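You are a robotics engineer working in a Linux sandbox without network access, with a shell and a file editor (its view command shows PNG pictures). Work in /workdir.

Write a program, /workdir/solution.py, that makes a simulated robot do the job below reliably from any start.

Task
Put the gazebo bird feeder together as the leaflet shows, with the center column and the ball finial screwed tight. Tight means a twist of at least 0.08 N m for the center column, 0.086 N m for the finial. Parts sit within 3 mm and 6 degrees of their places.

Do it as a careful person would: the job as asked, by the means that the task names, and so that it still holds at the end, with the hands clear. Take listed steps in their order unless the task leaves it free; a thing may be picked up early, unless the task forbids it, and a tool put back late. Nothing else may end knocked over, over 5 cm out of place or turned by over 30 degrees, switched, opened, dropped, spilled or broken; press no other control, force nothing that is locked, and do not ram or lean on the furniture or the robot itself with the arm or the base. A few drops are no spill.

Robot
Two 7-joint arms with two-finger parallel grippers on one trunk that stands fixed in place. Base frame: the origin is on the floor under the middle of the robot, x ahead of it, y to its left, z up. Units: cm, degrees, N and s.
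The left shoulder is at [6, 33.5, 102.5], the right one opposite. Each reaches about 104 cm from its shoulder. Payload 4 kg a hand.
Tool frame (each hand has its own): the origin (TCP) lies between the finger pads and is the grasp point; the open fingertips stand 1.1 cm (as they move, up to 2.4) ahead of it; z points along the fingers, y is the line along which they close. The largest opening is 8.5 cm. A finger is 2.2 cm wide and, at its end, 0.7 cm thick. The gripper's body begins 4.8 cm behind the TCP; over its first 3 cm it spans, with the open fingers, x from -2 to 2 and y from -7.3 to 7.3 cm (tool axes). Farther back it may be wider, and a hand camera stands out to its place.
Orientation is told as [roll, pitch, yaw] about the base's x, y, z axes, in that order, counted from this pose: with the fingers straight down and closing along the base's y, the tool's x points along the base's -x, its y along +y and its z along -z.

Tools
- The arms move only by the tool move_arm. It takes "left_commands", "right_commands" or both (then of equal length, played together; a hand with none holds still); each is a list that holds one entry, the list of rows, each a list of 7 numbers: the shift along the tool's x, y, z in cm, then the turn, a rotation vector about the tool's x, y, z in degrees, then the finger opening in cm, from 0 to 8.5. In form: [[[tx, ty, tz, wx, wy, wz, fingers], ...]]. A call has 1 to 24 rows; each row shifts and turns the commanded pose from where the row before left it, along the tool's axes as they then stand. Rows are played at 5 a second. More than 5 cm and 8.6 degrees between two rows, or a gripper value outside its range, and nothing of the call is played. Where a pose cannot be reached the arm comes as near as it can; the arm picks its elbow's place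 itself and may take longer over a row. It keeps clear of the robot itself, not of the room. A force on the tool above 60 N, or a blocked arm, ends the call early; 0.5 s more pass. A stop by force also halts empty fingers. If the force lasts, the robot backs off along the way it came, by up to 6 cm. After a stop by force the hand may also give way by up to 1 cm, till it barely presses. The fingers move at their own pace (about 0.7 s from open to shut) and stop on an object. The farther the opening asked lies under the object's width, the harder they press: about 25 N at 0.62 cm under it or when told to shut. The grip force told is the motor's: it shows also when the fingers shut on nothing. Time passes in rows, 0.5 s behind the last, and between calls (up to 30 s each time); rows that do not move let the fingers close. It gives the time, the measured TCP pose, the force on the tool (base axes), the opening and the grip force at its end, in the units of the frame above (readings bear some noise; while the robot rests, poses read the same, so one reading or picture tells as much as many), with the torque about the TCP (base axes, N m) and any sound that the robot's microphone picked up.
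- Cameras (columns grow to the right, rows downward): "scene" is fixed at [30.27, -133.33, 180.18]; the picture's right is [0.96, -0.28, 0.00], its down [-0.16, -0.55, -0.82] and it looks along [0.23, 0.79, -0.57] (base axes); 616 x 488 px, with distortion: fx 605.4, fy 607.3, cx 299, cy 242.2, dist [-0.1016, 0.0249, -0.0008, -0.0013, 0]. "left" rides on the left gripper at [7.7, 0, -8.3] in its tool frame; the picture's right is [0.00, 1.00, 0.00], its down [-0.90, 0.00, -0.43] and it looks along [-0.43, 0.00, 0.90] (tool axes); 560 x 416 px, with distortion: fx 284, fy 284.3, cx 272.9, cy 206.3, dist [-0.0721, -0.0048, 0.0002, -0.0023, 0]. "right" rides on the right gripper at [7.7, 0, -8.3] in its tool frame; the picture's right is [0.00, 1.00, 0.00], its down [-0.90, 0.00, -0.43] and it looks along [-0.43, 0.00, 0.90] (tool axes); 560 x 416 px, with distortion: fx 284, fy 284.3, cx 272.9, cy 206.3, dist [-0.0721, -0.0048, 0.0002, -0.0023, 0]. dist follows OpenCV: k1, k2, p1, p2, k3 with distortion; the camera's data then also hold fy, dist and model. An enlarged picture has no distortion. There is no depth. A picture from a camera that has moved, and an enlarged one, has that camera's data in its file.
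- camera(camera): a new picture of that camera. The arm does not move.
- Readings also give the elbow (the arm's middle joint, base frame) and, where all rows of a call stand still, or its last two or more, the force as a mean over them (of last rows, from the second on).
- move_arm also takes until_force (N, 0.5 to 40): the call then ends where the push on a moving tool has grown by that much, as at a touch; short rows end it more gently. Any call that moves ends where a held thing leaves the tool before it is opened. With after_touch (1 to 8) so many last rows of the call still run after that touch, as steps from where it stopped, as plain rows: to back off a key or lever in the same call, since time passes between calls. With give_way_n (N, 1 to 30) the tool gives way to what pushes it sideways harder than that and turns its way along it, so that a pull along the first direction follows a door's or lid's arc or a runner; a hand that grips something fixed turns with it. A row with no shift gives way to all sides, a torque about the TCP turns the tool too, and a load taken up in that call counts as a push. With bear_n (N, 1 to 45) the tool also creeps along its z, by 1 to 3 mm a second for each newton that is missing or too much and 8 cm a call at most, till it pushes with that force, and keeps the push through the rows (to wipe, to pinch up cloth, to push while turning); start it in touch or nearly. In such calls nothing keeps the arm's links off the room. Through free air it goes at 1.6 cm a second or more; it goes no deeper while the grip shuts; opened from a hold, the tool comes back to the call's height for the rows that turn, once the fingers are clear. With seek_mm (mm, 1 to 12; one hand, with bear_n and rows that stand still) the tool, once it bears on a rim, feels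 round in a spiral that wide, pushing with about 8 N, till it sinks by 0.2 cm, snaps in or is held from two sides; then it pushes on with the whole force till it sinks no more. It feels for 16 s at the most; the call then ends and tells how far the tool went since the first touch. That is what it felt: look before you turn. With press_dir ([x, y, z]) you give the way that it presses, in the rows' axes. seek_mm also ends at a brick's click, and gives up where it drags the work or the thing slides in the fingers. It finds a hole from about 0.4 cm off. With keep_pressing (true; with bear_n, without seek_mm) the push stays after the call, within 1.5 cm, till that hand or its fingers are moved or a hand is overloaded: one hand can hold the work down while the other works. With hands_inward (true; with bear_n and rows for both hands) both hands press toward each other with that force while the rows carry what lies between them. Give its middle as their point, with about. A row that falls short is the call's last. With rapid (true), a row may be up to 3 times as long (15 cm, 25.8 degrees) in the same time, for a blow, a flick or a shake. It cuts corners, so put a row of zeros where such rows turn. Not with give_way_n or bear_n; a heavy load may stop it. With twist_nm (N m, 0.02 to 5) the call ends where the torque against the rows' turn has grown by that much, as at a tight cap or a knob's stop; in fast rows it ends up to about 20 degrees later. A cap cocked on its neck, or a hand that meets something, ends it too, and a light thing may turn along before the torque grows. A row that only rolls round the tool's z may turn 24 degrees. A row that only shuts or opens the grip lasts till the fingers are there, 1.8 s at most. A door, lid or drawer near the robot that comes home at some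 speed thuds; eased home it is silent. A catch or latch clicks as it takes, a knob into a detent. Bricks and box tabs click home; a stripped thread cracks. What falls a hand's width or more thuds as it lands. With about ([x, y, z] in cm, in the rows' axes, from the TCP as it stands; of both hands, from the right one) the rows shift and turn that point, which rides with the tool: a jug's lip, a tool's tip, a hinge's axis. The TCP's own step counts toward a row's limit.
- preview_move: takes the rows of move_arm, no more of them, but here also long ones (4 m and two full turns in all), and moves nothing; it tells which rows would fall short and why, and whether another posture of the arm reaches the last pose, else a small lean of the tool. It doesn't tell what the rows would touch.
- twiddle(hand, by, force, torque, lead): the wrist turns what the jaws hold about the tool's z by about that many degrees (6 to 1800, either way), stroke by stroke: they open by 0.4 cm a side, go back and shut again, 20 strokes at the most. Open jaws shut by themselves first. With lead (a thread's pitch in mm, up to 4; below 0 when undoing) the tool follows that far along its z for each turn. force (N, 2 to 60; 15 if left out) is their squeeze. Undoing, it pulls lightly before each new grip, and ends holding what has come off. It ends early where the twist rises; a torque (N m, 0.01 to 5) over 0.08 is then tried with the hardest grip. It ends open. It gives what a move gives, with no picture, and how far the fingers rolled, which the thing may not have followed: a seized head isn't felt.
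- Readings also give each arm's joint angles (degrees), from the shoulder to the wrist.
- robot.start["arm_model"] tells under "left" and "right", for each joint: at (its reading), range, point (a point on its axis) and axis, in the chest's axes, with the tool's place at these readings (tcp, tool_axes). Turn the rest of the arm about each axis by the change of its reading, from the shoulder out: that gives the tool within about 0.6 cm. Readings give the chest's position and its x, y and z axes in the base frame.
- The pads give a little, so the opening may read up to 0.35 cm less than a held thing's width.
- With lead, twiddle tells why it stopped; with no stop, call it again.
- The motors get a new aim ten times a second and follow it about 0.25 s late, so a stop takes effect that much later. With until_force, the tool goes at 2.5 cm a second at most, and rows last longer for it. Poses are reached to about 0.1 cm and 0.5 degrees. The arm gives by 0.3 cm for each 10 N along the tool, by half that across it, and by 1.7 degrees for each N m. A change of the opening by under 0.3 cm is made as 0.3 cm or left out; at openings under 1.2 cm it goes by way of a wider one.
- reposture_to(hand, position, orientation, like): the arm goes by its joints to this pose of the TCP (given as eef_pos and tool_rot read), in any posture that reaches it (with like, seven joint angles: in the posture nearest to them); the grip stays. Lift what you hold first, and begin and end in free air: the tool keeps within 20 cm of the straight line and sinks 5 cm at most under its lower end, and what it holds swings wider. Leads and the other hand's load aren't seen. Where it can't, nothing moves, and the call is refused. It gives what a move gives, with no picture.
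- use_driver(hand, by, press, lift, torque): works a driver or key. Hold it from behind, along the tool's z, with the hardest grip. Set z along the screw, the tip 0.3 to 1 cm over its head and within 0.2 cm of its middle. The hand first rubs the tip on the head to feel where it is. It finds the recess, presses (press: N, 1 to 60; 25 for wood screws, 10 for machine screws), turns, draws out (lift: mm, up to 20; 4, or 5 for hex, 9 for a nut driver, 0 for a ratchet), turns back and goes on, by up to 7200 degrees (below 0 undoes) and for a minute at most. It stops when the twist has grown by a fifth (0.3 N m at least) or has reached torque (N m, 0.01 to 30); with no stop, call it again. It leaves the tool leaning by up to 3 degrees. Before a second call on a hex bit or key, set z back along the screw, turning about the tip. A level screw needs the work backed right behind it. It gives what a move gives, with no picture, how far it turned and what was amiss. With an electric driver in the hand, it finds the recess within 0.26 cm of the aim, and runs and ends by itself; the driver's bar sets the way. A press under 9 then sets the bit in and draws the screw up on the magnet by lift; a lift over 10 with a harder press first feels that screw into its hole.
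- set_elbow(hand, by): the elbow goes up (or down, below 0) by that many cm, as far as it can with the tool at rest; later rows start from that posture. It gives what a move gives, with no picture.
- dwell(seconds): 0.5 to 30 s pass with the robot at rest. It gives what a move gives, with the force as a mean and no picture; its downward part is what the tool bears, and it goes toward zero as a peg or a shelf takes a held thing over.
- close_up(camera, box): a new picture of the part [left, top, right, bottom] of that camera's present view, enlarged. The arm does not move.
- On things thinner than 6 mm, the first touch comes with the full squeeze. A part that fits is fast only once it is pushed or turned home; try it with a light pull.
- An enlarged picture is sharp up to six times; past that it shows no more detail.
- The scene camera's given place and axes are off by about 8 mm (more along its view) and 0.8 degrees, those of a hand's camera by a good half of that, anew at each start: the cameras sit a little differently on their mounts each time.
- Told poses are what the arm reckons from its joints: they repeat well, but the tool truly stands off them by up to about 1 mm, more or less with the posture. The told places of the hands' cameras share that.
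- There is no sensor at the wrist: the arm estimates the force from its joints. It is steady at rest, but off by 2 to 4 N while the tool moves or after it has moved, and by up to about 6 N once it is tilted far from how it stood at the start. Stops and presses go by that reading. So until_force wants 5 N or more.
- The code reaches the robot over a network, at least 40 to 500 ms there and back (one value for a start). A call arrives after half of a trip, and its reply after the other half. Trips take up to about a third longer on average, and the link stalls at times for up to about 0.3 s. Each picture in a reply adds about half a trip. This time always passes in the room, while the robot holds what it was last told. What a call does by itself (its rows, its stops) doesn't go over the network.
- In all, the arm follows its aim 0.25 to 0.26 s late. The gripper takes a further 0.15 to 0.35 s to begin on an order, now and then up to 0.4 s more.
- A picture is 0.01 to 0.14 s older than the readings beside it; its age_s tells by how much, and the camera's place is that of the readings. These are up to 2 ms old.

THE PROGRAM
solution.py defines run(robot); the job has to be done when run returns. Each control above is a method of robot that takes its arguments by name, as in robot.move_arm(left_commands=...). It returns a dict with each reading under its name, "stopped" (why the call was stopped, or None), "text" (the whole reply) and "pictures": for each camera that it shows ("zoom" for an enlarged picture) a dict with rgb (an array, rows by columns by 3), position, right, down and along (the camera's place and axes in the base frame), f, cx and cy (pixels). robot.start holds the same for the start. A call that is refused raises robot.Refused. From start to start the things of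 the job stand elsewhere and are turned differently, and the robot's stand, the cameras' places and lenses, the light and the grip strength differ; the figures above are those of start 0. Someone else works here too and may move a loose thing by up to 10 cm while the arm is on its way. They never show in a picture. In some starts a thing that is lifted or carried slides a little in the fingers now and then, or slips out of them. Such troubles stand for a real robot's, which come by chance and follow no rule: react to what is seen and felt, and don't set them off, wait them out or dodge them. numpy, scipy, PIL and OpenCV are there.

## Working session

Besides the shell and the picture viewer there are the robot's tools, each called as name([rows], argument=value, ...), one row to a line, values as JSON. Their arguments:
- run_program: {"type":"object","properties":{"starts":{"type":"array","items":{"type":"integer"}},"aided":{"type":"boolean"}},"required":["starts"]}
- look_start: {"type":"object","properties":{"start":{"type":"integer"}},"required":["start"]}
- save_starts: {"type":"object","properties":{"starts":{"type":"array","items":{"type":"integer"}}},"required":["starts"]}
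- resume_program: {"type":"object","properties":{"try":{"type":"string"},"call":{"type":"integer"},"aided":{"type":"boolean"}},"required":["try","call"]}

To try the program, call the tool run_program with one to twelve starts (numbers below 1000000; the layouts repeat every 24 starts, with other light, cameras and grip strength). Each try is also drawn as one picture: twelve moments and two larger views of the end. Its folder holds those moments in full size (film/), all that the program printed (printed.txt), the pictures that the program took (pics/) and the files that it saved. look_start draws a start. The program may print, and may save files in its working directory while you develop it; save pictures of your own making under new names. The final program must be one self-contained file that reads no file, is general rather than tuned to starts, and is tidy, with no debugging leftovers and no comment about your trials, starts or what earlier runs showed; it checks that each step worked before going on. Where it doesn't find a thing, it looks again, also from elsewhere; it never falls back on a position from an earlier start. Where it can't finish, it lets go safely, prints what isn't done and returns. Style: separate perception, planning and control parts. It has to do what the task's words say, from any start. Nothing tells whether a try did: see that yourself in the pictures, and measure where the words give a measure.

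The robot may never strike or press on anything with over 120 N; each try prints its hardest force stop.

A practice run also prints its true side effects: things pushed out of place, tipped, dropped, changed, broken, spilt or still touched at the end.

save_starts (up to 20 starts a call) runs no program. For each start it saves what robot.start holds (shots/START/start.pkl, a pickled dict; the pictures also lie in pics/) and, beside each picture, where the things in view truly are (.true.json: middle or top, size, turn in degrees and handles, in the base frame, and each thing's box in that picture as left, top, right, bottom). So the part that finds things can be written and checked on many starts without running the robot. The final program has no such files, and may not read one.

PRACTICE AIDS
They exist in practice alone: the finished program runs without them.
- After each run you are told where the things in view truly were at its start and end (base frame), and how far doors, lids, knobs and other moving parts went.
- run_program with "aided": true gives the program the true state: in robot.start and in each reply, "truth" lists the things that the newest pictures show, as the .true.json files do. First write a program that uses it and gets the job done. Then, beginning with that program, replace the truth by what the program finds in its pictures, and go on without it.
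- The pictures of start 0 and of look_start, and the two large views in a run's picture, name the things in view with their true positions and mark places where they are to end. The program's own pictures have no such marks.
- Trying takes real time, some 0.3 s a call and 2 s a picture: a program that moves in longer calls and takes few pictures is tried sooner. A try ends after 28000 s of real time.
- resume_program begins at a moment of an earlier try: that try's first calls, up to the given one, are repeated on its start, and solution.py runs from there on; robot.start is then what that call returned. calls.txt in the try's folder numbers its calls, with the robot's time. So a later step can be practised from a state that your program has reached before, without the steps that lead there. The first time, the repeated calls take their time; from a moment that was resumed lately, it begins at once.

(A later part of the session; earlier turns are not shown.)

run_program(starts=[1,2,4,5,6,9], aided=true)

```text
start 1: the program ran to its end; ended at 2136 s after 876 calls; force stops 0; side effects: feeder finial is still touched; picture: runs/020_start1/film.png
truly, at the start (base frame, cm): feeder base middle [76.0, -10.3, 75.3], turned -173.0 degrees; gazebo post middle [53.2, 19.4, 80.0], turned -93.0 degrees; gazebo post middle [52.9, 15.0, 80.0], turned -93.0 degrees; gazebo post middle [52.7, 10.6, 80.0], turned -93.0 degrees; shingle roof middle [76.3, 20.5, 78.7], turned 20.0 degrees; gazebo post middle [57.4, 19.1, 80.0], turned -93.0 degrees; gazebo post middle [57.1, 14.7, 80.0], turned -93.0 degrees; gazebo post middle [56.9, 10.3, 80.0], turned -93.0 degrees; eave ring middle [68.3, -48.5, 74.7], turned -15.0 degrees; seed tube middle [70.2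, -33.7, 78.8], turned -8.0 degrees; gazebo railing middle [55.9, -17.2, 77.3], turned -103.0 degrees; gazebo railing middle [54.6, -23.2, 77.3], turned -103.0 degrees; gazebo railing middle [53.2, -29.3, 77.3], turned -103.0 degrees; gazebo railing middle [60.2, -18.2, 77.3], turned -103.0 degrees; gazebo railing middle [58.9, -24.2, 77.3], turned -103.0 degrees; gazebo railing middle [57.5, -30.3, 77.3], turned -103.0 degrees
truly, at the end (base frame, cm): feeder base middle [50.5, -36.8, 85.6], turned -48.0 degrees; gazebo post middle [43.5, -38.3, 90.9], turned 102.0 degrees; gazebo post middle [55.3, -42.1, 90.9], turned 43.0 degrees; gazebo post middle [57.5, -35.2, 90.9], turned 87.0 degrees; shingle roof middle [50.5, -36.7, 100.4], turned -167.0 degrees; gazebo post middle [48.3, -43.6, 90.9], turned 133.0 degrees; gazebo post middle [45.6, -31.4, 90.9], turned 59.0 degrees; gazebo post middle [52.7, -29.9, 90.8], turned 102.0 degrees; eave ring middle [50.5, -36.7, 95.8], turned -167.0 degrees; seed tube middle [50.5, -36.7, 90.3], turned -174.0 degrees; gazebo railing middle [45.9, -41.0, 88.2], turned 132.0 degrees; gazebo railing middle [51.8, -42.9, 88.2], turned -168.0 degrees; gazebo railing middle [44.6, -34.9, 88.2], turned 72.0 degrees; gazebo railing middle [49.2, -30.7, 88.2], turned 12.0 degrees; gazebo railing middle [55.1, -32.6, 88.2], turned -48.0 degrees; gazebo railing middle [56.5, -38.6, 88.2], turned 72.0 degrees
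Looking again, as reposture_to was refused: it found no way there; nothing moved.
Looking again, as reposture_to was refused: it found no way there; nothing moved.
Looking again, as reposture_to was refused: it found no way there; nothing moved.
Looking again, as the finial does not sit in its place.
Looking again, as the base is not where it was.
Looking again, as the base is nowhere to be seen.
", line 1732, in g
    out=f(self,*a,**k)
  File "solution.py", line 1406, in take_stock
    raise Mishap(f"the {self.missing[0].kind.name} is nowhere to be seen")
          ~~~~~~^^^^^^^^^^^^^^^^^^^^^^^^^^^^^^^^^^^^^^^^^^^^^^^^^^^^^^^^^^
  File "solution.py", line 1741, in mi
    if DEV[k]>3: raise RuntimeError('dev abort')
                 ^^^^^^^^^^^^^^^^^^^^^^^^^^^^^^^
RuntimeError: dev abort

start 2: the program ran to its end; ended at 1576 s after 729 calls; force stops 0; side effects: none; picture: runs/020_start2/film.png
truly, at the start (base frame, cm): feeder base middle [70.8, 5.5, 75.3], turned -90.0 degrees; gazebo post middle [58.3, 31.5, 80.0], turned -109.0 degrees; gazebo post middle [56.9, 27.3, 80.0], turned -109.0 degrees; gazebo post middle [55.5, 23.2, 80.0], turned -109.0 degrees; shingle roof middle [79.7, 29.6, 78.7], turned 1.0 degrees; gazebo post middle [62.3, 30.1, 80.0], turned -109.0 degrees; gazebo post middle [60.9, 26.0, 80.0], turned -109.0 degrees; gazebo post middle [59.5, 21.8, 80.0], turned -109.0 degrees; eave ring middle [77.0, -32.6, 74.7], turned 169.0 degrees; seed tube middle [73.2, -12.5, 78.8], turned -176.0 degrees; gazebo railing middle [56.0, -18.6, 77.3], turned -82.0 degrees; gazebo railing middle [56.8, -24.7, 77.3], turned -82.0 degrees; gazebo railing middle [57.7, -30.9, 77.3], turned -82.0 degrees; gazebo railing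 middle [60.4, -18.0, 77.3], turned -82.0 degrees; gazebo railing middle [61.2, -24.1, 77.3], turned -82.0 degrees; gazebo railing middle [62.1, -30.2, 77.3], turned -82.0 degrees
truly, at the end (base frame, cm): feeder base middle [63.7, 4.8, 75.3], turned -67.0 degrees; gazebo post middle [66.6, -1.9, 80.6], turned 158.0 degrees; gazebo post middle [68.0, 10.6, 80.6], turned 143.0 degrees; gazebo post middle [56.5, 5.6, 80.6], turned -127.0 degrees; shingle roof middle [63.7, 4.8, 90.1], turned -7.0 degrees; gazebo post middle [70.9, 3.9, 80.6], turned 173.0 degrees; gazebo post middle [60.9, 11.4, 80.6], turned 158.0 degrees; gazebo post middle [59.4, -1.0, 80.6], turned 158.0 degrees; eave ring middle [63.8, 4.8, 85.5], turned 113.0 degrees; seed tube middle [63.7, 4.7, 80.0], turned 102.0 degrees; gazebo railing middle [68.7, 1.1, 77.9], turned -127.0 degrees; gazebo railing middle [58.7, 8.4, 77.9], turned -126.0 degrees; gazebo railing middle [64.4, 11.0, 77.9], turned 174.0 degrees; gazebo railing middle [69.4, 7.3, 77.9], turned -66.0 degrees; gazebo railing middle [58.0, 2.2, 77.9], turned -67.0 degrees; gazebo railing middle [63.0, -1.4, 77.9], turned 173.0 degrees
The bird feeder is put together.

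start 4: the program ran to its end; ended at 1515 s after 730 calls; force stops 0; side effects: none; picture: runs/020_start4/film.png
truly, at the start (base frame, cm): feeder base middle [73.2, 0.0, 75.3], turned -82.0 degrees; gazebo post middle [55.8, 26.7, 80.0], turned -103.0 degrees; gazebo post middle [54.9, 22.4, 80.0], turned -103.0 degrees; gazebo post middle [53.9, 18.1, 80.0], turned -103.0 degrees; shingle roof middle [76.6, 27.8, 78.7], turned 91.0 degrees; gazebo post middle [59.9, 25.7, 80.0], turned -103.0 degrees; gazebo post middle [59.0, 21.5, 80.0], turned -103.0 degrees; gazebo post middle [58.0, 17.2, 80.0], turned -103.0 degrees; eave ring middle [78.5, -26.7, 74.7], turned 174.0 degrees; seed tube middle [54.8, 7.8, 78.8], turned -76.0 degrees; gazebo railing middle [54.3, -13.3, 77.3], turned -87.0 degrees; gazebo railing middle [54.6, -19.5, 77.3], turned -87.0 degrees; gazebo railing middle [54.9, -25.7, 77.3], turned -87.0 degrees; gazebo railing middle [58.7, -13.1, 77.3], turned -87.0 degrees; gazebo railing middle [59.0, -19.3, 77.3], turned -87.0 degrees; gazebo railing middle [59.3, -25.5, 77.3], turned -87.0 degrees
truly, at the end (base frame, cm): feeder base middle [68.0, -0.4, 75.3], turned -125.0 degrees; gazebo post middle [64.9, 6.1, 80.6], turned 145.0 degrees; gazebo post middle [60.8, 0.2, 80.6], turned 176.0 degrees; gazebo post middle [71.0, -6.9, 80.6], turned -65.0 degrees; shingle roof middle [68.0, -0.4, 90.1], turned -5.0 degrees; gazebo post middle [72.1, 5.5, 80.6], turned -125.0 degrees; gazebo post middle [63.9, -6.3, 80.6], turned -170.0 degrees; gazebo post middle [75.2, -1.0, 80.6], turned 85.0 degrees; eave ring middle [68.0, -0.4, 85.5], turned 175.0 degrees; seed tube middle [68.0, -0.5, 80.0], turned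 -144.0 degrees; gazebo railing middle [73.1, -4.0, 77.9], turned -125.0 degrees; gazebo railing middle [67.5, -6.6, 77.9], turned 175.0 degrees; gazebo railing middle [62.8, 3.1, 77.9], turned -125.0 degrees; gazebo railing middle [68.5, 5.8, 77.9], turned -5.0 degrees; gazebo railing middle [62.3, -3.1, 77.9], turned 115.0 degrees; gazebo railing middle [73.6, 2.2, 77.9], turned 115.0 degrees
The bird feeder is put together.

start 5: the program ran to its end; ended at 1358 s after 667 calls; force stops 0; side effects: none; picture: runs/020_start5/film.png
truly, at the start (base frame, cm): feeder base middle [71.6, 5.1, 75.3], turned -1.0 degrees; gazebo post middle [53.6, 31.3, 80.0], turned -79.0 degrees; gazebo post middle [54.4, 27.0, 80.0], turned -79.0 degrees; gazebo post middle [55.2, 22.7, 80.0], turned -79.0 degrees; shingle roof middle [84.6, 35.6, 78.7], turned -50.0 degrees; gazebo post middle [57.7, 32.1, 80.0], turned -79.0 degrees; gazebo post middle [58.5, 27.8, 80.0], turned -79.0 degrees; gazebo post middle [59.4, 23.5, 80.0], turned -79.0 degrees; eave ring middle [73.8, -31.3, 74.7], turned 93.0 degrees; seed tube middle [77.6, -15.4, 78.8], turned -160.0 degrees; gazebo railing middle [53.1, -13.8, 77.3], turned -76.0 degrees; gazebo railing middle [54.5, -19.8, 77.3], turned -76.0 degrees; gazebo railing middle [56.0, -25.8, 77.3], turned -76.0 degrees; gazebo railing middle [57.3, -12.8, 77.3], turned -76.0 degrees; gazebo railing middle [58.8, -18.8, 77.3], turned -76.0 degrees; gazebo railing middle [60.3, -24.8, 77.3], turned -76.0 degrees
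truly, at the end (base frame, cm): feeder base middle [61.6, 5.7, 75.3], turned 5.0 degrees; gazebo post middle [64.7, 12.2, 80.6], turned -115.0 degrees; gazebo post middle [54.4, 5.0, 80.6], turned -85.0 degrees; gazebo post middle [65.8, -0.3, 80.6], turned -9.0 degrees; shingle roof middle [84.6, 35.6, 78.7], turned -50.0 degrees; gazebo post middle [57.4, 11.6, 80.6], turned -86.0 degrees; gazebo post middle [58.6, -0.9, 80.6], turned -85.0 degrees; gazebo post middle [68.8, 6.3, 80.6], turned -85.0 degrees; eave ring middle [73.8, -31.3, 74.7], turned 93.0 degrees; seed tube middle [61.7, 5.6, 80.0], turned -148.0 degrees; gazebo railing middle [61.0, 11.9, 77.9], turned 5.0 degrees; gazebo railing middle [67.3, 3.1, 77.9], turned -115.0 degrees; gazebo railing middle [56.6, 2.1, 77.9], turned -55.0 degrees; gazebo railing middle [56.0, 8.2, 77.9], turned -115.0 degrees; gazebo railing middle [62.3, -0.5, 77.9], turned 5.0 degrees; gazebo railing middle [66.7, 9.3, 77.9], turned -54.0 degrees
Looking again, as reposture_to was refused: it found no way there; nothing moved.
Looking again, as the right hand fell short.
Looking again, as no hand can bring the eave ring to its seat.
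Looking again, as no hand can bring the eave ring to its seat.
Looking again, as no hand can bring the eave ring to its seat.
p.entry)
                     ~~~~~~~~~~~~~~~^^
  File "solution.py", line 1602, in plan_fetch
    raise Mishap(f"no hand can bring the {step.kind.name} to its seat")
          ~~~~~~^^^^^^^^^^^^^^^^^^^^^^^^^^^^^^^^^^^^^^^^^^^^^^^^^^^^^^^
  File "solution.py", line 1741, in mi
    if DEV[k]>3: raise RuntimeError('dev abort')
                 ^^^^^^^^^^^^^^^^^^^^^^^^^^^^^^^
RuntimeError: dev abort

start 6: the program ran to its end; ended at 1670 s after 806 calls; force stops 0; side effects: none; picture: runs/020_start6/film.png
truly, at the start (base frame, cm): feeder base middle [74.9, 10.7, 75.3], turned 172.0 degrees; gazebo post middle [53.0, 33.9, 80.0], turned -90.0 degrees; gazebo post middle [53.0, 29.5, 80.0], turned -90.0 degrees; gazebo post middle [53.0, 25.1, 80.0], turned -90.0 degrees; shingle roof middle [78.0, 44.6, 78.7], turned -99.0 degrees; gazebo post middle [57.2, 33.9, 80.0], turned -90.0 degrees; gazebo post middle [57.2, 29.5, 80.0], turned -90.0 degrees; gazebo post middle [57.2, 25.1, 80.0], turned -90.0 degrees; eave ring middle [72.5, -24.4, 74.7], turned 175.0 degrees; seed tube middle [69.9, -7.2, 78.8], turned 109.0 degrees; gazebo railing middle [53.8, 0.0, 77.3], turned -89.0 degrees; gazebo railing middle [54.0, -6.2, 77.3], turned -89.0 degrees; gazebo railing middle [54.1, -12.4, 77.3], turned -89.0 degrees; gazebo railing middle [58.2, 0.1, 77.3], turned -89.0 degrees; gazebo railing middle [58.4, -6.1, 77.3], turned -89.0 degrees; gazebo railing middle [58.5, -12.3, 77.3], turned -89.0 degrees
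truly, at the end (base frame, cm): feeder base middle [70.0, 11.6, 75.3], turned 56.0 degrees; gazebo post middle [73.1, 5.1, 80.6], turned 71.0 degrees; gazebo post middle [74.0, 17.6, 80.6], turned 26.0 degrees; gazebo post middle [66.8, 18.1, 80.6], turned 116.0 degrees; shingle roof middle [70.0, 11.6, 90.1], turned 56.0 degrees; gazebo post middle [65.9, 5.6, 80.6], turned 56.0 degrees; gazebo post middle [77.2, 11.0, 80.6], turned 86.0 degrees; gazebo post middle [62.8, 12.1, 80.6], turned 71.0 degrees; eave ring middle [70.0, 11.5, 85.5], turned 56.0 degrees; seed tube middle [70.0, 11.5, 80.0], turned -93.0 degrees; gazebo railing middle [70.4, 17.8, 77.9], turned 176.0 degrees; gazebo railing middle [64.8, 15.1, 77.9], turned 56.0 degrees; gazebo railing middle [69.5, 5.3, 77.9], turned -4.0 degrees; gazebo railing middle [75.1, 8.1, 77.9], turned 56.0 degrees; gazebo railing middle [75.6, 14.3, 77.9], turned 116.0 degrees; gazebo railing middle [64.3, 8.9, 77.9], turned 116.0 degrees
Looking again, as the right hand's fingers met something.
The bird feeder is put together.

start 9: the program ran to its end; ended at 1425 s after 752 calls; force stops 0; side effects: none; picture: runs/020_start9/film.png
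truly, at the start (base frame, cm): feeder base middle [79.9, -5.3, 75.3], turned 178.0 degrees; gazebo post middle [56.4, 7.9, 80.0], turned -83.0 degrees; gazebo post middle [56.9, 3.5, 80.0], turned -83.0 degrees; gazebo post middle [57.5, -0.9, 80.0], turned -83.0 degrees; shingle roof middle [68.6, 32.1, 78.7], turned 72.0 degrees; gazebo post middle [60.5, 8.4, 80.0], turned -83.0 degrees; gazebo post middle [61.1, 4.0, 80.0], turned -83.0 degrees; gazebo post middle [61.7, -0.3, 80.0], turned -83.0 degrees; eave ring middle [78.8, -41.9, 74.7], turned 68.0 degrees; seed tube middle [73.7, -21.9, 78.8], turned 103.0 degrees; gazebo railing middle [58.8, -22.9, 77.3], turned -85.0 degrees; gazebo railing middle [59.3, -29.1, 77.3], turned -85.0 degrees; gazebo railing middle [59.8, -35.3, 77.3], turned -85.0 degrees; gazebo railing middle [63.2, -22.6, 77.3], turned -85.0 degrees; gazebo railing middle [63.7, -28.8, 77.3], turned -85.0 degrees; gazebo railing middle [64.2, -34.9, 77.3], turned -85.0 degrees
truly, at the end (base frame, cm): feeder base middle [72.9, -10.1, 75.3], turned 37.0 degrees; gazebo post middle [67.1, -14.4, 80.6], turned -83.0 degrees; gazebo post middle [73.7, -17.2, 80.6], turned -129.0 degrees; gazebo post middle [79.5, -13.0, 80.6], turned -114.0 degrees; shingle roof middle [73.0, -10.0, 90.1], turned 36.0 degrees; gazebo post middle [78.7, -5.8, 80.6], turned -68.0 degrees; gazebo post middle [66.3, -7.2, 80.6], turned -84.0 degrees; gazebo post middle [72.1, -2.9, 80.6], turned -174.0 degrees; eave ring middle [73.0, -10.0, 85.5], turned 96.0 degrees; seed tube middle [72.9, -10.2, 80.0], turned 76.0 degrees; gazebo railing middle [79.1, -9.4, 77.9], turned -83.0 degrees; gazebo railing middle [69.2, -5.0, 77.9], turned 37.0 degrees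; gazebo railing middle [66.7, -10.8, 77.9], turned -83.0 degrees; gazebo railing middle [75.4, -4.3, 77.9], turned -23.0 degrees; gazebo railing middle [70.4, -15.8, 77.9], turned -23.0 degrees; gazebo railing middle [76.7, -15.1, 77.9], turned 37.0 degrees
The bird feeder is put together.
```

```bash
cd /workdir; ls; wc -l src/*.py; ls runs | tail -20
```

```text
__pycache__
dev
kin0.py
lib0.py
m1.png
m2.png
m3.png
mk.sh
mont.py
pics
pk.py
runs
shots
solution.py
src
start0
tests
tr.py
  248 src/00_head.py
  151 src/10_kit.py
  327 src/20_perception.py
  401 src/30_planning.py
  193 src/40_control.py
  359 src/50_job.py
 1679 total
012_start0
012_start11
012_start3
012_start6
013_start0
013_start3
014_start0
014_start3
015_start0
016_start0
016_start3
017_start3
018_start3
019_start3
020_start1
020_start2
020_start4
020_start5
020_start6
020_start9
```

```bash
cd /workdir; cat src/00_head.py src/10_kit.py
```

```text
"""Assembles the gazebo bird feeder: column, seed tube, railings, posts, eave ring, roof, finial.

The file has six parts: geometry, the kit's shapes, perception, planning, control, and the job.
Lengths are in cm, angles in degrees, forces in N, all in the robot's base frame unless told otherwise.
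"""
import contextlib
import functools
import itertools
from dataclasses import dataclass

import cv2
import numpy as np
from scipy.sparse.csgraph import dijkstra
from scipy.spatial import ConvexHull
from scipy.spatial.transform import Rotation

# ======================================================================================================
# Geometry
# ======================================================================================================

X_AXIS, Y_AXIS, UP = np.eye(3)
FINGERS_DOWN = np.diag([1.0, -1.0, -1.0])
DICE = np.random.default_rng(0)


def length(v):
    return np.linalg.norm(v, axis=-1)


def unit(v):
    return v / np.maximum(length(v), 1e-12)[..., None]


def heading(degrees):
    """Level unit vector(s) at that angle from the x axis."""
    a = np.radians(degrees)
    return np.stack([np.cos(a), np.sin(a), np.zeros_like(a)], -1)


def bearing(v):
    return np.degrees(np.arctan2(v[..., 1], v[..., 0]))


def arccos(x):
    return np.degrees(np.arccos(np.clip(x, -1, 1)))


def wrap(angle, period=360.0):
    return (angle + period / 2) % period - period / 2


def along(axis, amounts):
    return np.multiply.outer(amounts, axis)


def turn(rotvec):
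    """Rotation matrices of rotation vectors given in degrees."""
    rotvec = np.array(rotvec, float)
    return Rotation.from_rotvec(rotvec.reshape(-1, 3), degrees=True).as_matrix().reshape(rotvec.shape + (3,))


def turn_of(matrix):
    return Rotation.from_matrix(np.array(matrix)).as_rotvec(degrees=True)


class Frame:
    """A rigid placement, or an array of them: origin p, and axes as the columns of R."""

    def __init__(self, p=(0, 0, 0), R=np.eye(3)):
        p, R = np.asarray(p, float), np.asarray(R, float)
        count = np.broadcast_shapes(p.shape[:-1], R.shape[:-2])
        self.p, self.R = np.broadcast_to(p, count + (3,)), np.broadcast_to(R, count + (3, 3))

    @staticmethod
    def upright(p, yaw=0.0):
        return Frame(p, turn(along(UP, yaw)))

    @staticmethod
    def step(six):
        """The placement reached by a shift and a rotation vector."""
        return Frame(six[..., :3], turn(six[..., 3:]))

    @staticmethod
    def join(frames):
        return Frame(np.concatenate([f.p.reshape(-1, 3) for f in frames]),
                     np.concatenate([f.R.reshape(-1, 3, 3) for f in frames]))

    def __len__(self):
        return len(self.p)

    def __getitem__(self, index):
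        return Frame(self.p[index], self.R[index])

    def __mul__(self, other):
        return Frame(self.p + (self.R @ other.p[..., None])[..., 0], self.R @ other.R)

    def inverse(self):
        return Frame(R=self.R.swapaxes(-1, -2)) * Frame(-self.p)

    def out(self, points):
        """Rows of points, given in this frame, in the outer frame."""
        return points @ self.R.swapaxes(-1, -2) + self.p[..., None, :]

    def into(self, points):
        return (points - self.p[..., None, :]) @ self.R

    def shifted(self, shift):
        return Frame(self.p + shift, self.R)

    def motion(self, six):
        """The motion of the outer frame's points that a step in this frame's axes makes."""
        return self * Frame.step(six) * self.inverse()

    @property
    def z(self):
        return self.R[..., 2]

    @property
    def yaw(self):
        return bearing(self.R[..., 0])


def spin(degrees):
    return Frame(R=turn(along(UP, degrees)))


def tool_frame(p, azimuth, tilt=0.0, roll=0.0):
    """Tool placement with the camera on the azimuth's side and the fingers tilted toward that side."""
    return Frame(p, turn(along(UP, azimuth)) @ turn(along(X_AXIS, roll)) @ turn(along(-Y_AXIS, tilt)) @ FINGERS_DOWN)


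class Shape:
    """A body made of convex pieces, with the edges and outlines that a camera can see of it."""

    EDGE_SPACING = 0.5

    def __init__(self):
        self.pieces = []
        self.corners = np.zeros((0, 3))
        self.creases = np.zeros((0, 2, 3))
        self.rounds = np.zeros((0, 3))
        self.balls = []

    def solid(self, corners):
        self.pieces.append(ConvexHull(corners))
        self.corners = np.vstack([self.corners, corners])
        return self

    def line(self, a, b):
        count = max(1, int(length(b - a) / self.EDGE_SPACING))
        points = a + along(b - a, (np.arange(count) + 0.5) / count)
        self.creases = np.vstack([self.creases, [(p, unit(b - a)) for p in points]])
        return self

    def loop(self, corners):
        for a, b in zip(corners, np.roll(corners, 1, 0)):
            self.line(a, b)
        return self

    def circle(self, centre, radius):
        angles = np.linspace(0, 360, max(8, int(2 * np.pi * radius / self.EDGE_SPACING)), endpoint=False)
        self.creases = np.vstack([self.creases, np.stack([centre + radius * heading(angles), heading(angles + 90)], 1)])
        return self

    def prism(self, bottom, top):
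        for a, b in zip(bottom, top):
            self.line(a, b)
        return self.loop(bottom).loop(top).solid(np.vstack([bottom, top]))

    def cone(self, r0, z0, r1, z1):
        count = max(2, int((z1 - z0) / self.EDGE_SPACING * 1.5))
        t = (np.arange(count) + 0.5) / count
        rounds = np.stack([r0 + (r1 - r0) * t, z0 + (z1 - z0) * t, np.full(count, (r1 - r0) / (z1 - z0))], 1)
        self.rounds = np.vstack([self.rounds, rounds])
        return self.solid(np.vstack([polygon(r0, z0, 12), polygon(r1, z1, 12)]))

    def ball(self, radius, z):
        self.balls.append((radius, z))
        latitudes = np.radians([-67, -22, 22, 67])
        return self.solid(np.vstack([polygon(radius * np.cos(a), z + radius * np.sin(a), 8) for a in latitudes]))

    def planes(self):
        """The pieces' face equations as one array: face, piece, coefficient."""
        faces = [np.unique(piece.equations.round(4), axis=0) for piece in self.pieces]
        most = max(map(len, faces))
        return np.stack([np.resize(f, (most, 4)) for f in faces], 1).astype(np.float32)

    def skin(self):
        """Points all over the surface, about 1 cm apart."""
        points = [self.corners, self.creases[:, 0]]
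        for piece in self.pieces:
            for triangle in piece.points[piece.simplices]:
                n = int(length(triangle - np.roll(triangle, 1, 0)).max() / 0.7) + 1
                shares = [(i, j, n - i - j) for i in range(n + 1) for j in range(n + 1 - i)]
                points.append(np.array(shares) / n @ triangle)
        points = np.vstack(points)
        return points[np.unique((points / 0.9).round(), axis=0, return_index=True)[1]]

    def over_faces(self, points):
        return self.planes[..., :3] @ points.reshape(-1, 3).T.astype(np.float32) + self.planes[..., 3:]

    def distance(self, points):
        """How far the points lie outside, at least; below 0 inside."""
        return self.over_faces(points).max(0).min(0).reshape(points.shape[:-1])

    def hides(self, eye, points, margin):
        """Whether the body, grown by the margin, lies between the eye and each point."""
        a, b = self.over_faces(points) - margin, self.over_faces(eye) - margin
        crossing = a / np.where(a == b, 1e-9, a - b)
        enter = np.where(a > 0, np.where(b > 0, 2, crossing), 0).max(0)
        leave = np.where(b > 0, crossing, 1).min(0)
        return (enter < np.minimum(leave, 1)).any(0)

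    def outline(self, eyes):
        """Points and directions of the edges, and of the round parts' outlines as each of the eyes sees them."""
        eyes = eyes.reshape(-1, 1, 3)
        points, tangents = ([np.broadcast_to(c, (len(eyes),) + c.shape)] for c in self.creases.swapaxes(0, 1))
        r, z, slope = self.rounds.T
        grazing = (r + slope * (eyes[..., 2] - z)) / np.maximum(length(eyes[..., :2]), 1e-6)
        for side in (1, -1):
            outward = heading(bearing(eyes) + side * arccos(grazing))
            points.append(outward * np.where(abs(grazing) < 1, r, 0)[..., None] + along(UP, z))
            tangents.append(unit(outward * slope[:, None] + UP))
        for radius, height in self.balls:
            sight = eyes - UP * height
            u = unit(np.cross(sight, (0.6, 0.64, 0.48)))
            ring = heading(np.arange(0, 360, 12.0))
            outward = ring[:, :1] * u + ring[:, 1:2] * np.cross(unit(sight), u)
            near = (radius / length(sight))[..., None]
            points.append(UP * height + radius * (near * unit(sight) + np.sqrt(1 - near ** 2) * outward))
            tangents.append(np.cross(unit(sight), outward))
        return np.concatenate(points, 1), np.concatenate(tangents, 1)


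def polygon(radius, z, sides=6):
    return radius * heading(np.arange(sides) * 360 / sides) + UP * z


def rectangle(x0, x1, y0, y1, z):
    return np.array([(x0, y0, z), (x1, y0, z), (x1, y1, z), (x0, y1, z)], float)


def box(x0, x1, y0, y1, z0, z1):
    return rectangle(x0, x1, y0, y1, z0), rectangle(x0, x1, y0, y1, z1)


# ======================================================================================================
# The kit's shapes. A part's origin is the middle of its foot; a hexagon has a corner on its x axis.
# ======================================================================================================

TABLE = 74.0
SIX_WAYS = np.arange(0.0, 360.0, 60.0)
FLOOR = 1.2
POST_SEATS = Frame(polygon(7.2, FLOOR))
RAILING_SEATS = Frame.upright(6.235 * heading(SIX_WAYS + 30) + UP * FLOOR, SIX_WAYS + 120)


def base_shape():
    shape = Shape().prism(polygon(10, 0), polygon(10, FLOOR)).prism(polygon(9.4, FLOOR), polygon(9.4, 2.6))
    for hole, slot in zip(polygon(7.2, 2.6), RAILING_SEATS):
        shape.circle(hole, 0.85).loop(slot.out(rectangle(-2.36, 2.36, -0.51, 0.51, 2.6 - FLOOR)))
    return shape.circle(UP * 2.6, 2.89)


def column_shape():
    shape = Shape().cone(0.8, 0, 0.8, 18.8).cone(0.8, 18.8, 0.5, 19.2).cone(0.27, 19.2, 0.27, 20.7)
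    return shape.circle(UP * 0, 0.8).circle(UP * 18.8, 0.8).circle(UP * 20.7, 0.25)


def tube_shape():
    return Shape().cone(2.8, 0, 2.8, 9.6).circle(UP * 0, 2.8).circle(UP * 9.6, 2.8).circle(UP * 9.6, 2.5)


def post_shape():
    shape = Shape().cone(0.8, 0, 0.8, 9.6).cone(0.45, 9.6, 0.45, 10.3).cone(0.45, 10.3, 0.2, 10.8)
    return shape.circle(UP * 0, 0.8).circle(UP * 9.6, 0.8)


def ring_shape():
    shape = Shape()
    rims = np.array([polygon(radius, z) for radius in (8.8, 5.6) for z in (0, 1.4)])
    for rim in rims:
        shape.loop(rim)
    for i, hole in enumerate(polygon(7.2, 1.4)):
        shape.solid(rims[:, [i - 1, i]].reshape(-1, 3)).circle(hole, 0.59)
    return shape


def roof_shape():
    shape = Shape().prism(polygon(10.8, 1.1), polygon(2.2, 7.4)).prism(polygon(2.2, 7.4), polygon(2.2, 9.4))
    shape.solid(np.vstack([polygon(10.7, 0.8), polygon(10.7, 1.1)])).solid(np.vstack([polygon(5.5, 0), polygon(5.5, 0.8)]))
    return shape.loop(polygon(1.0, 9.4))


def finial_shape():
    return Shape().cone(1.8, 0, 1.8, 0.4).cone(1.8, 0.4, 1.05, 1.35).cone(1.05, 1.35, 1.05, 1.8).ball(1.6, 3.1) \
        .circle(UP * 0, 1.8).circle(UP * 0.4, 1.8)


def lying(height, dip=0.0):
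    """Placement over the table of a part on its side, with its top end dipping by that angle."""
    return Frame(UP * height, turn(X_AXIS * (90 + dip)))


@dataclass(eq=False)
class Kind:
    """A sort of thing: its looks, the turn about z that leaves it alike (0: any), and the ways it can rest."""
    name: str
    shape: Shape
    colour: str
    period: float
    rests: tuple = (Frame(),)
    contents: tuple = ()


BASE = Kind("base", base_shape(), "white", 60)
COLUMN = Kind("center column", column_shape(), "brown", 0, (lying(0.8),))
TUBE = Kind("seed tube", tube_shape(), "glass", 0, (Frame(), lying(2.8)))
RAILING = Kind("railing", Shape().prism(*box(-2.3, 2.3, -0.45, 0.45, 0, 5.4)), "green", 180, (lying(0.45), Frame()))
POST = Kind("post", post_shape(), "white", 0, (lying(0.8), Frame()))
RING = Kind("eave ring", ring_shape(), "white", 60)
ROOF = Kind("roof", roof_shape(), "wood", 60)
FINIAL = Kind("finial", finial_shape(), "white", 0, (lying(1.83, 4.2), Frame()))
RAILING_RACK = Kind("railing rack", Shape().prism(*box(-9.7, 9.7, -4.1, 4.1, 0, 2.35)), "wood", 180, contents=tuple(
    (RAILING, Frame((x, y, 0.6))) for x in (-6.2, 0, 6.2) for y in (-2.2, 2.2)))
POST_RACK = Kind("post rack", Shape().prism(*box(-11.2, 6.85, -4.3, 4.3, 0, 2.3)), "wood", 360, contents=(
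    (COLUMN, Frame((-8.95, 2.1, 0.6))), *((POST, Frame((x, y, 0.6))) for x in (-4.4, 0, 4.4) for y in (-2.1, 2.1))))


def centred(kind, rest):
    """The resting placement, shifted so that the thing's middle lies over the origin."""
    return rest.shifted(-rest.out(kind.shape.skin).mean(0) * (1, 1, 0))


def rest_yaws(kind, rest, step):
    """The turns on the table in which a thing resting so looks different."""
    return np.arange(0, max(kind.period, 1) if rest.z[2] > 0.9 else 360, step)


def fingertip(opening):
    """How far the fingertips stand ahead of the TCP."""
    return np.interp(opening, (0, 3, 5.6, 8.5), (2.4, 2.3, 1.95, 1.1))


@functools.lru_cache(maxsize=None)
def hand_kind(opening):
    """The gripper with its camera and the wrist, in the tool frame."""
    tip, gap = fingertip(opening), opening / 2
    shape = Shape().cone(4.6, -36, 4.6, -20).cone(4.0, -20, 3.8, -9.7)
    shape.solid(np.vstack([rectangle(-1.6, 1.6, -1.7, 1.7, -4.8), rectangle(-1.6, 1.6, -5, 5, -9.7)]))
    blocks = [(-5.5, -3, -1.7, 1.7, -11.7, -7.8), (6.3, 10.1, -1.7, 1.7, -11.3, -7.8), (3, 7, -1, 1, -12.2, -9.5),
              (3.6, 8.7, -4.7, 4.7, -17, -13.3)]
    linkage = np.array([(1.2, gap, tip - 3.6), (1.2, gap + 1.35, tip - 3.6), (1.4, gap + 3.05, tip - 4.4),
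                        (1.5, 6.5 + 0.16 * gap, tip - 9), (1.5, 6, tip - 10.3), (1.95, 0.7 * gap + 1, tip - 5.6),
                        (1.95, 1, -8.5)])
    for side in (1, -1):
        blocks += [(-1.1, 1.1, side * gap, side * (gap + 0.75), tip - 0.6, tip),
                   (-1.1, 1.1, side * gap, side * (gap + 1.35), tip - 3.6, tip - 0.6)]
        shape.solid(np.vstack([linkage * (1, side, 1), linkage * (-1, side, 1)]))
    for block in blocks:
        shape.solid(np.vstack(box(*block)))
    return Kind("hand", shape, "black", 360)


class Thing:
    """A thing in the room. Those that sit in it are its riders and move with it."""

    def __init__(self, kind, frame):
        self.kind, self.frame = kind, frame
        self.riders = [Thing(content, frame * seat) for content, seat in kind.contents]

    @property
    def family(self):
        return [self] + self.riders

    @property
    def skin(self):
        return self.frame.out(self.kind.shape.skin)

    @property
    def middle(self):
        skin = self.skin
        return (skin.min(0) + skin.max(0)) / 2

    def move(self, motion):
        motion = Frame(motion.p, turn(turn_of(motion.R)))  # keeps rounding errors from building up
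        for thing in self.family:
            thing.frame = motion * thing.frame

    def move_to(self, frame):
        self.move(frame * self.frame.inverse())


def families(things):
    return [member for thing in things for member in thing.family]
```

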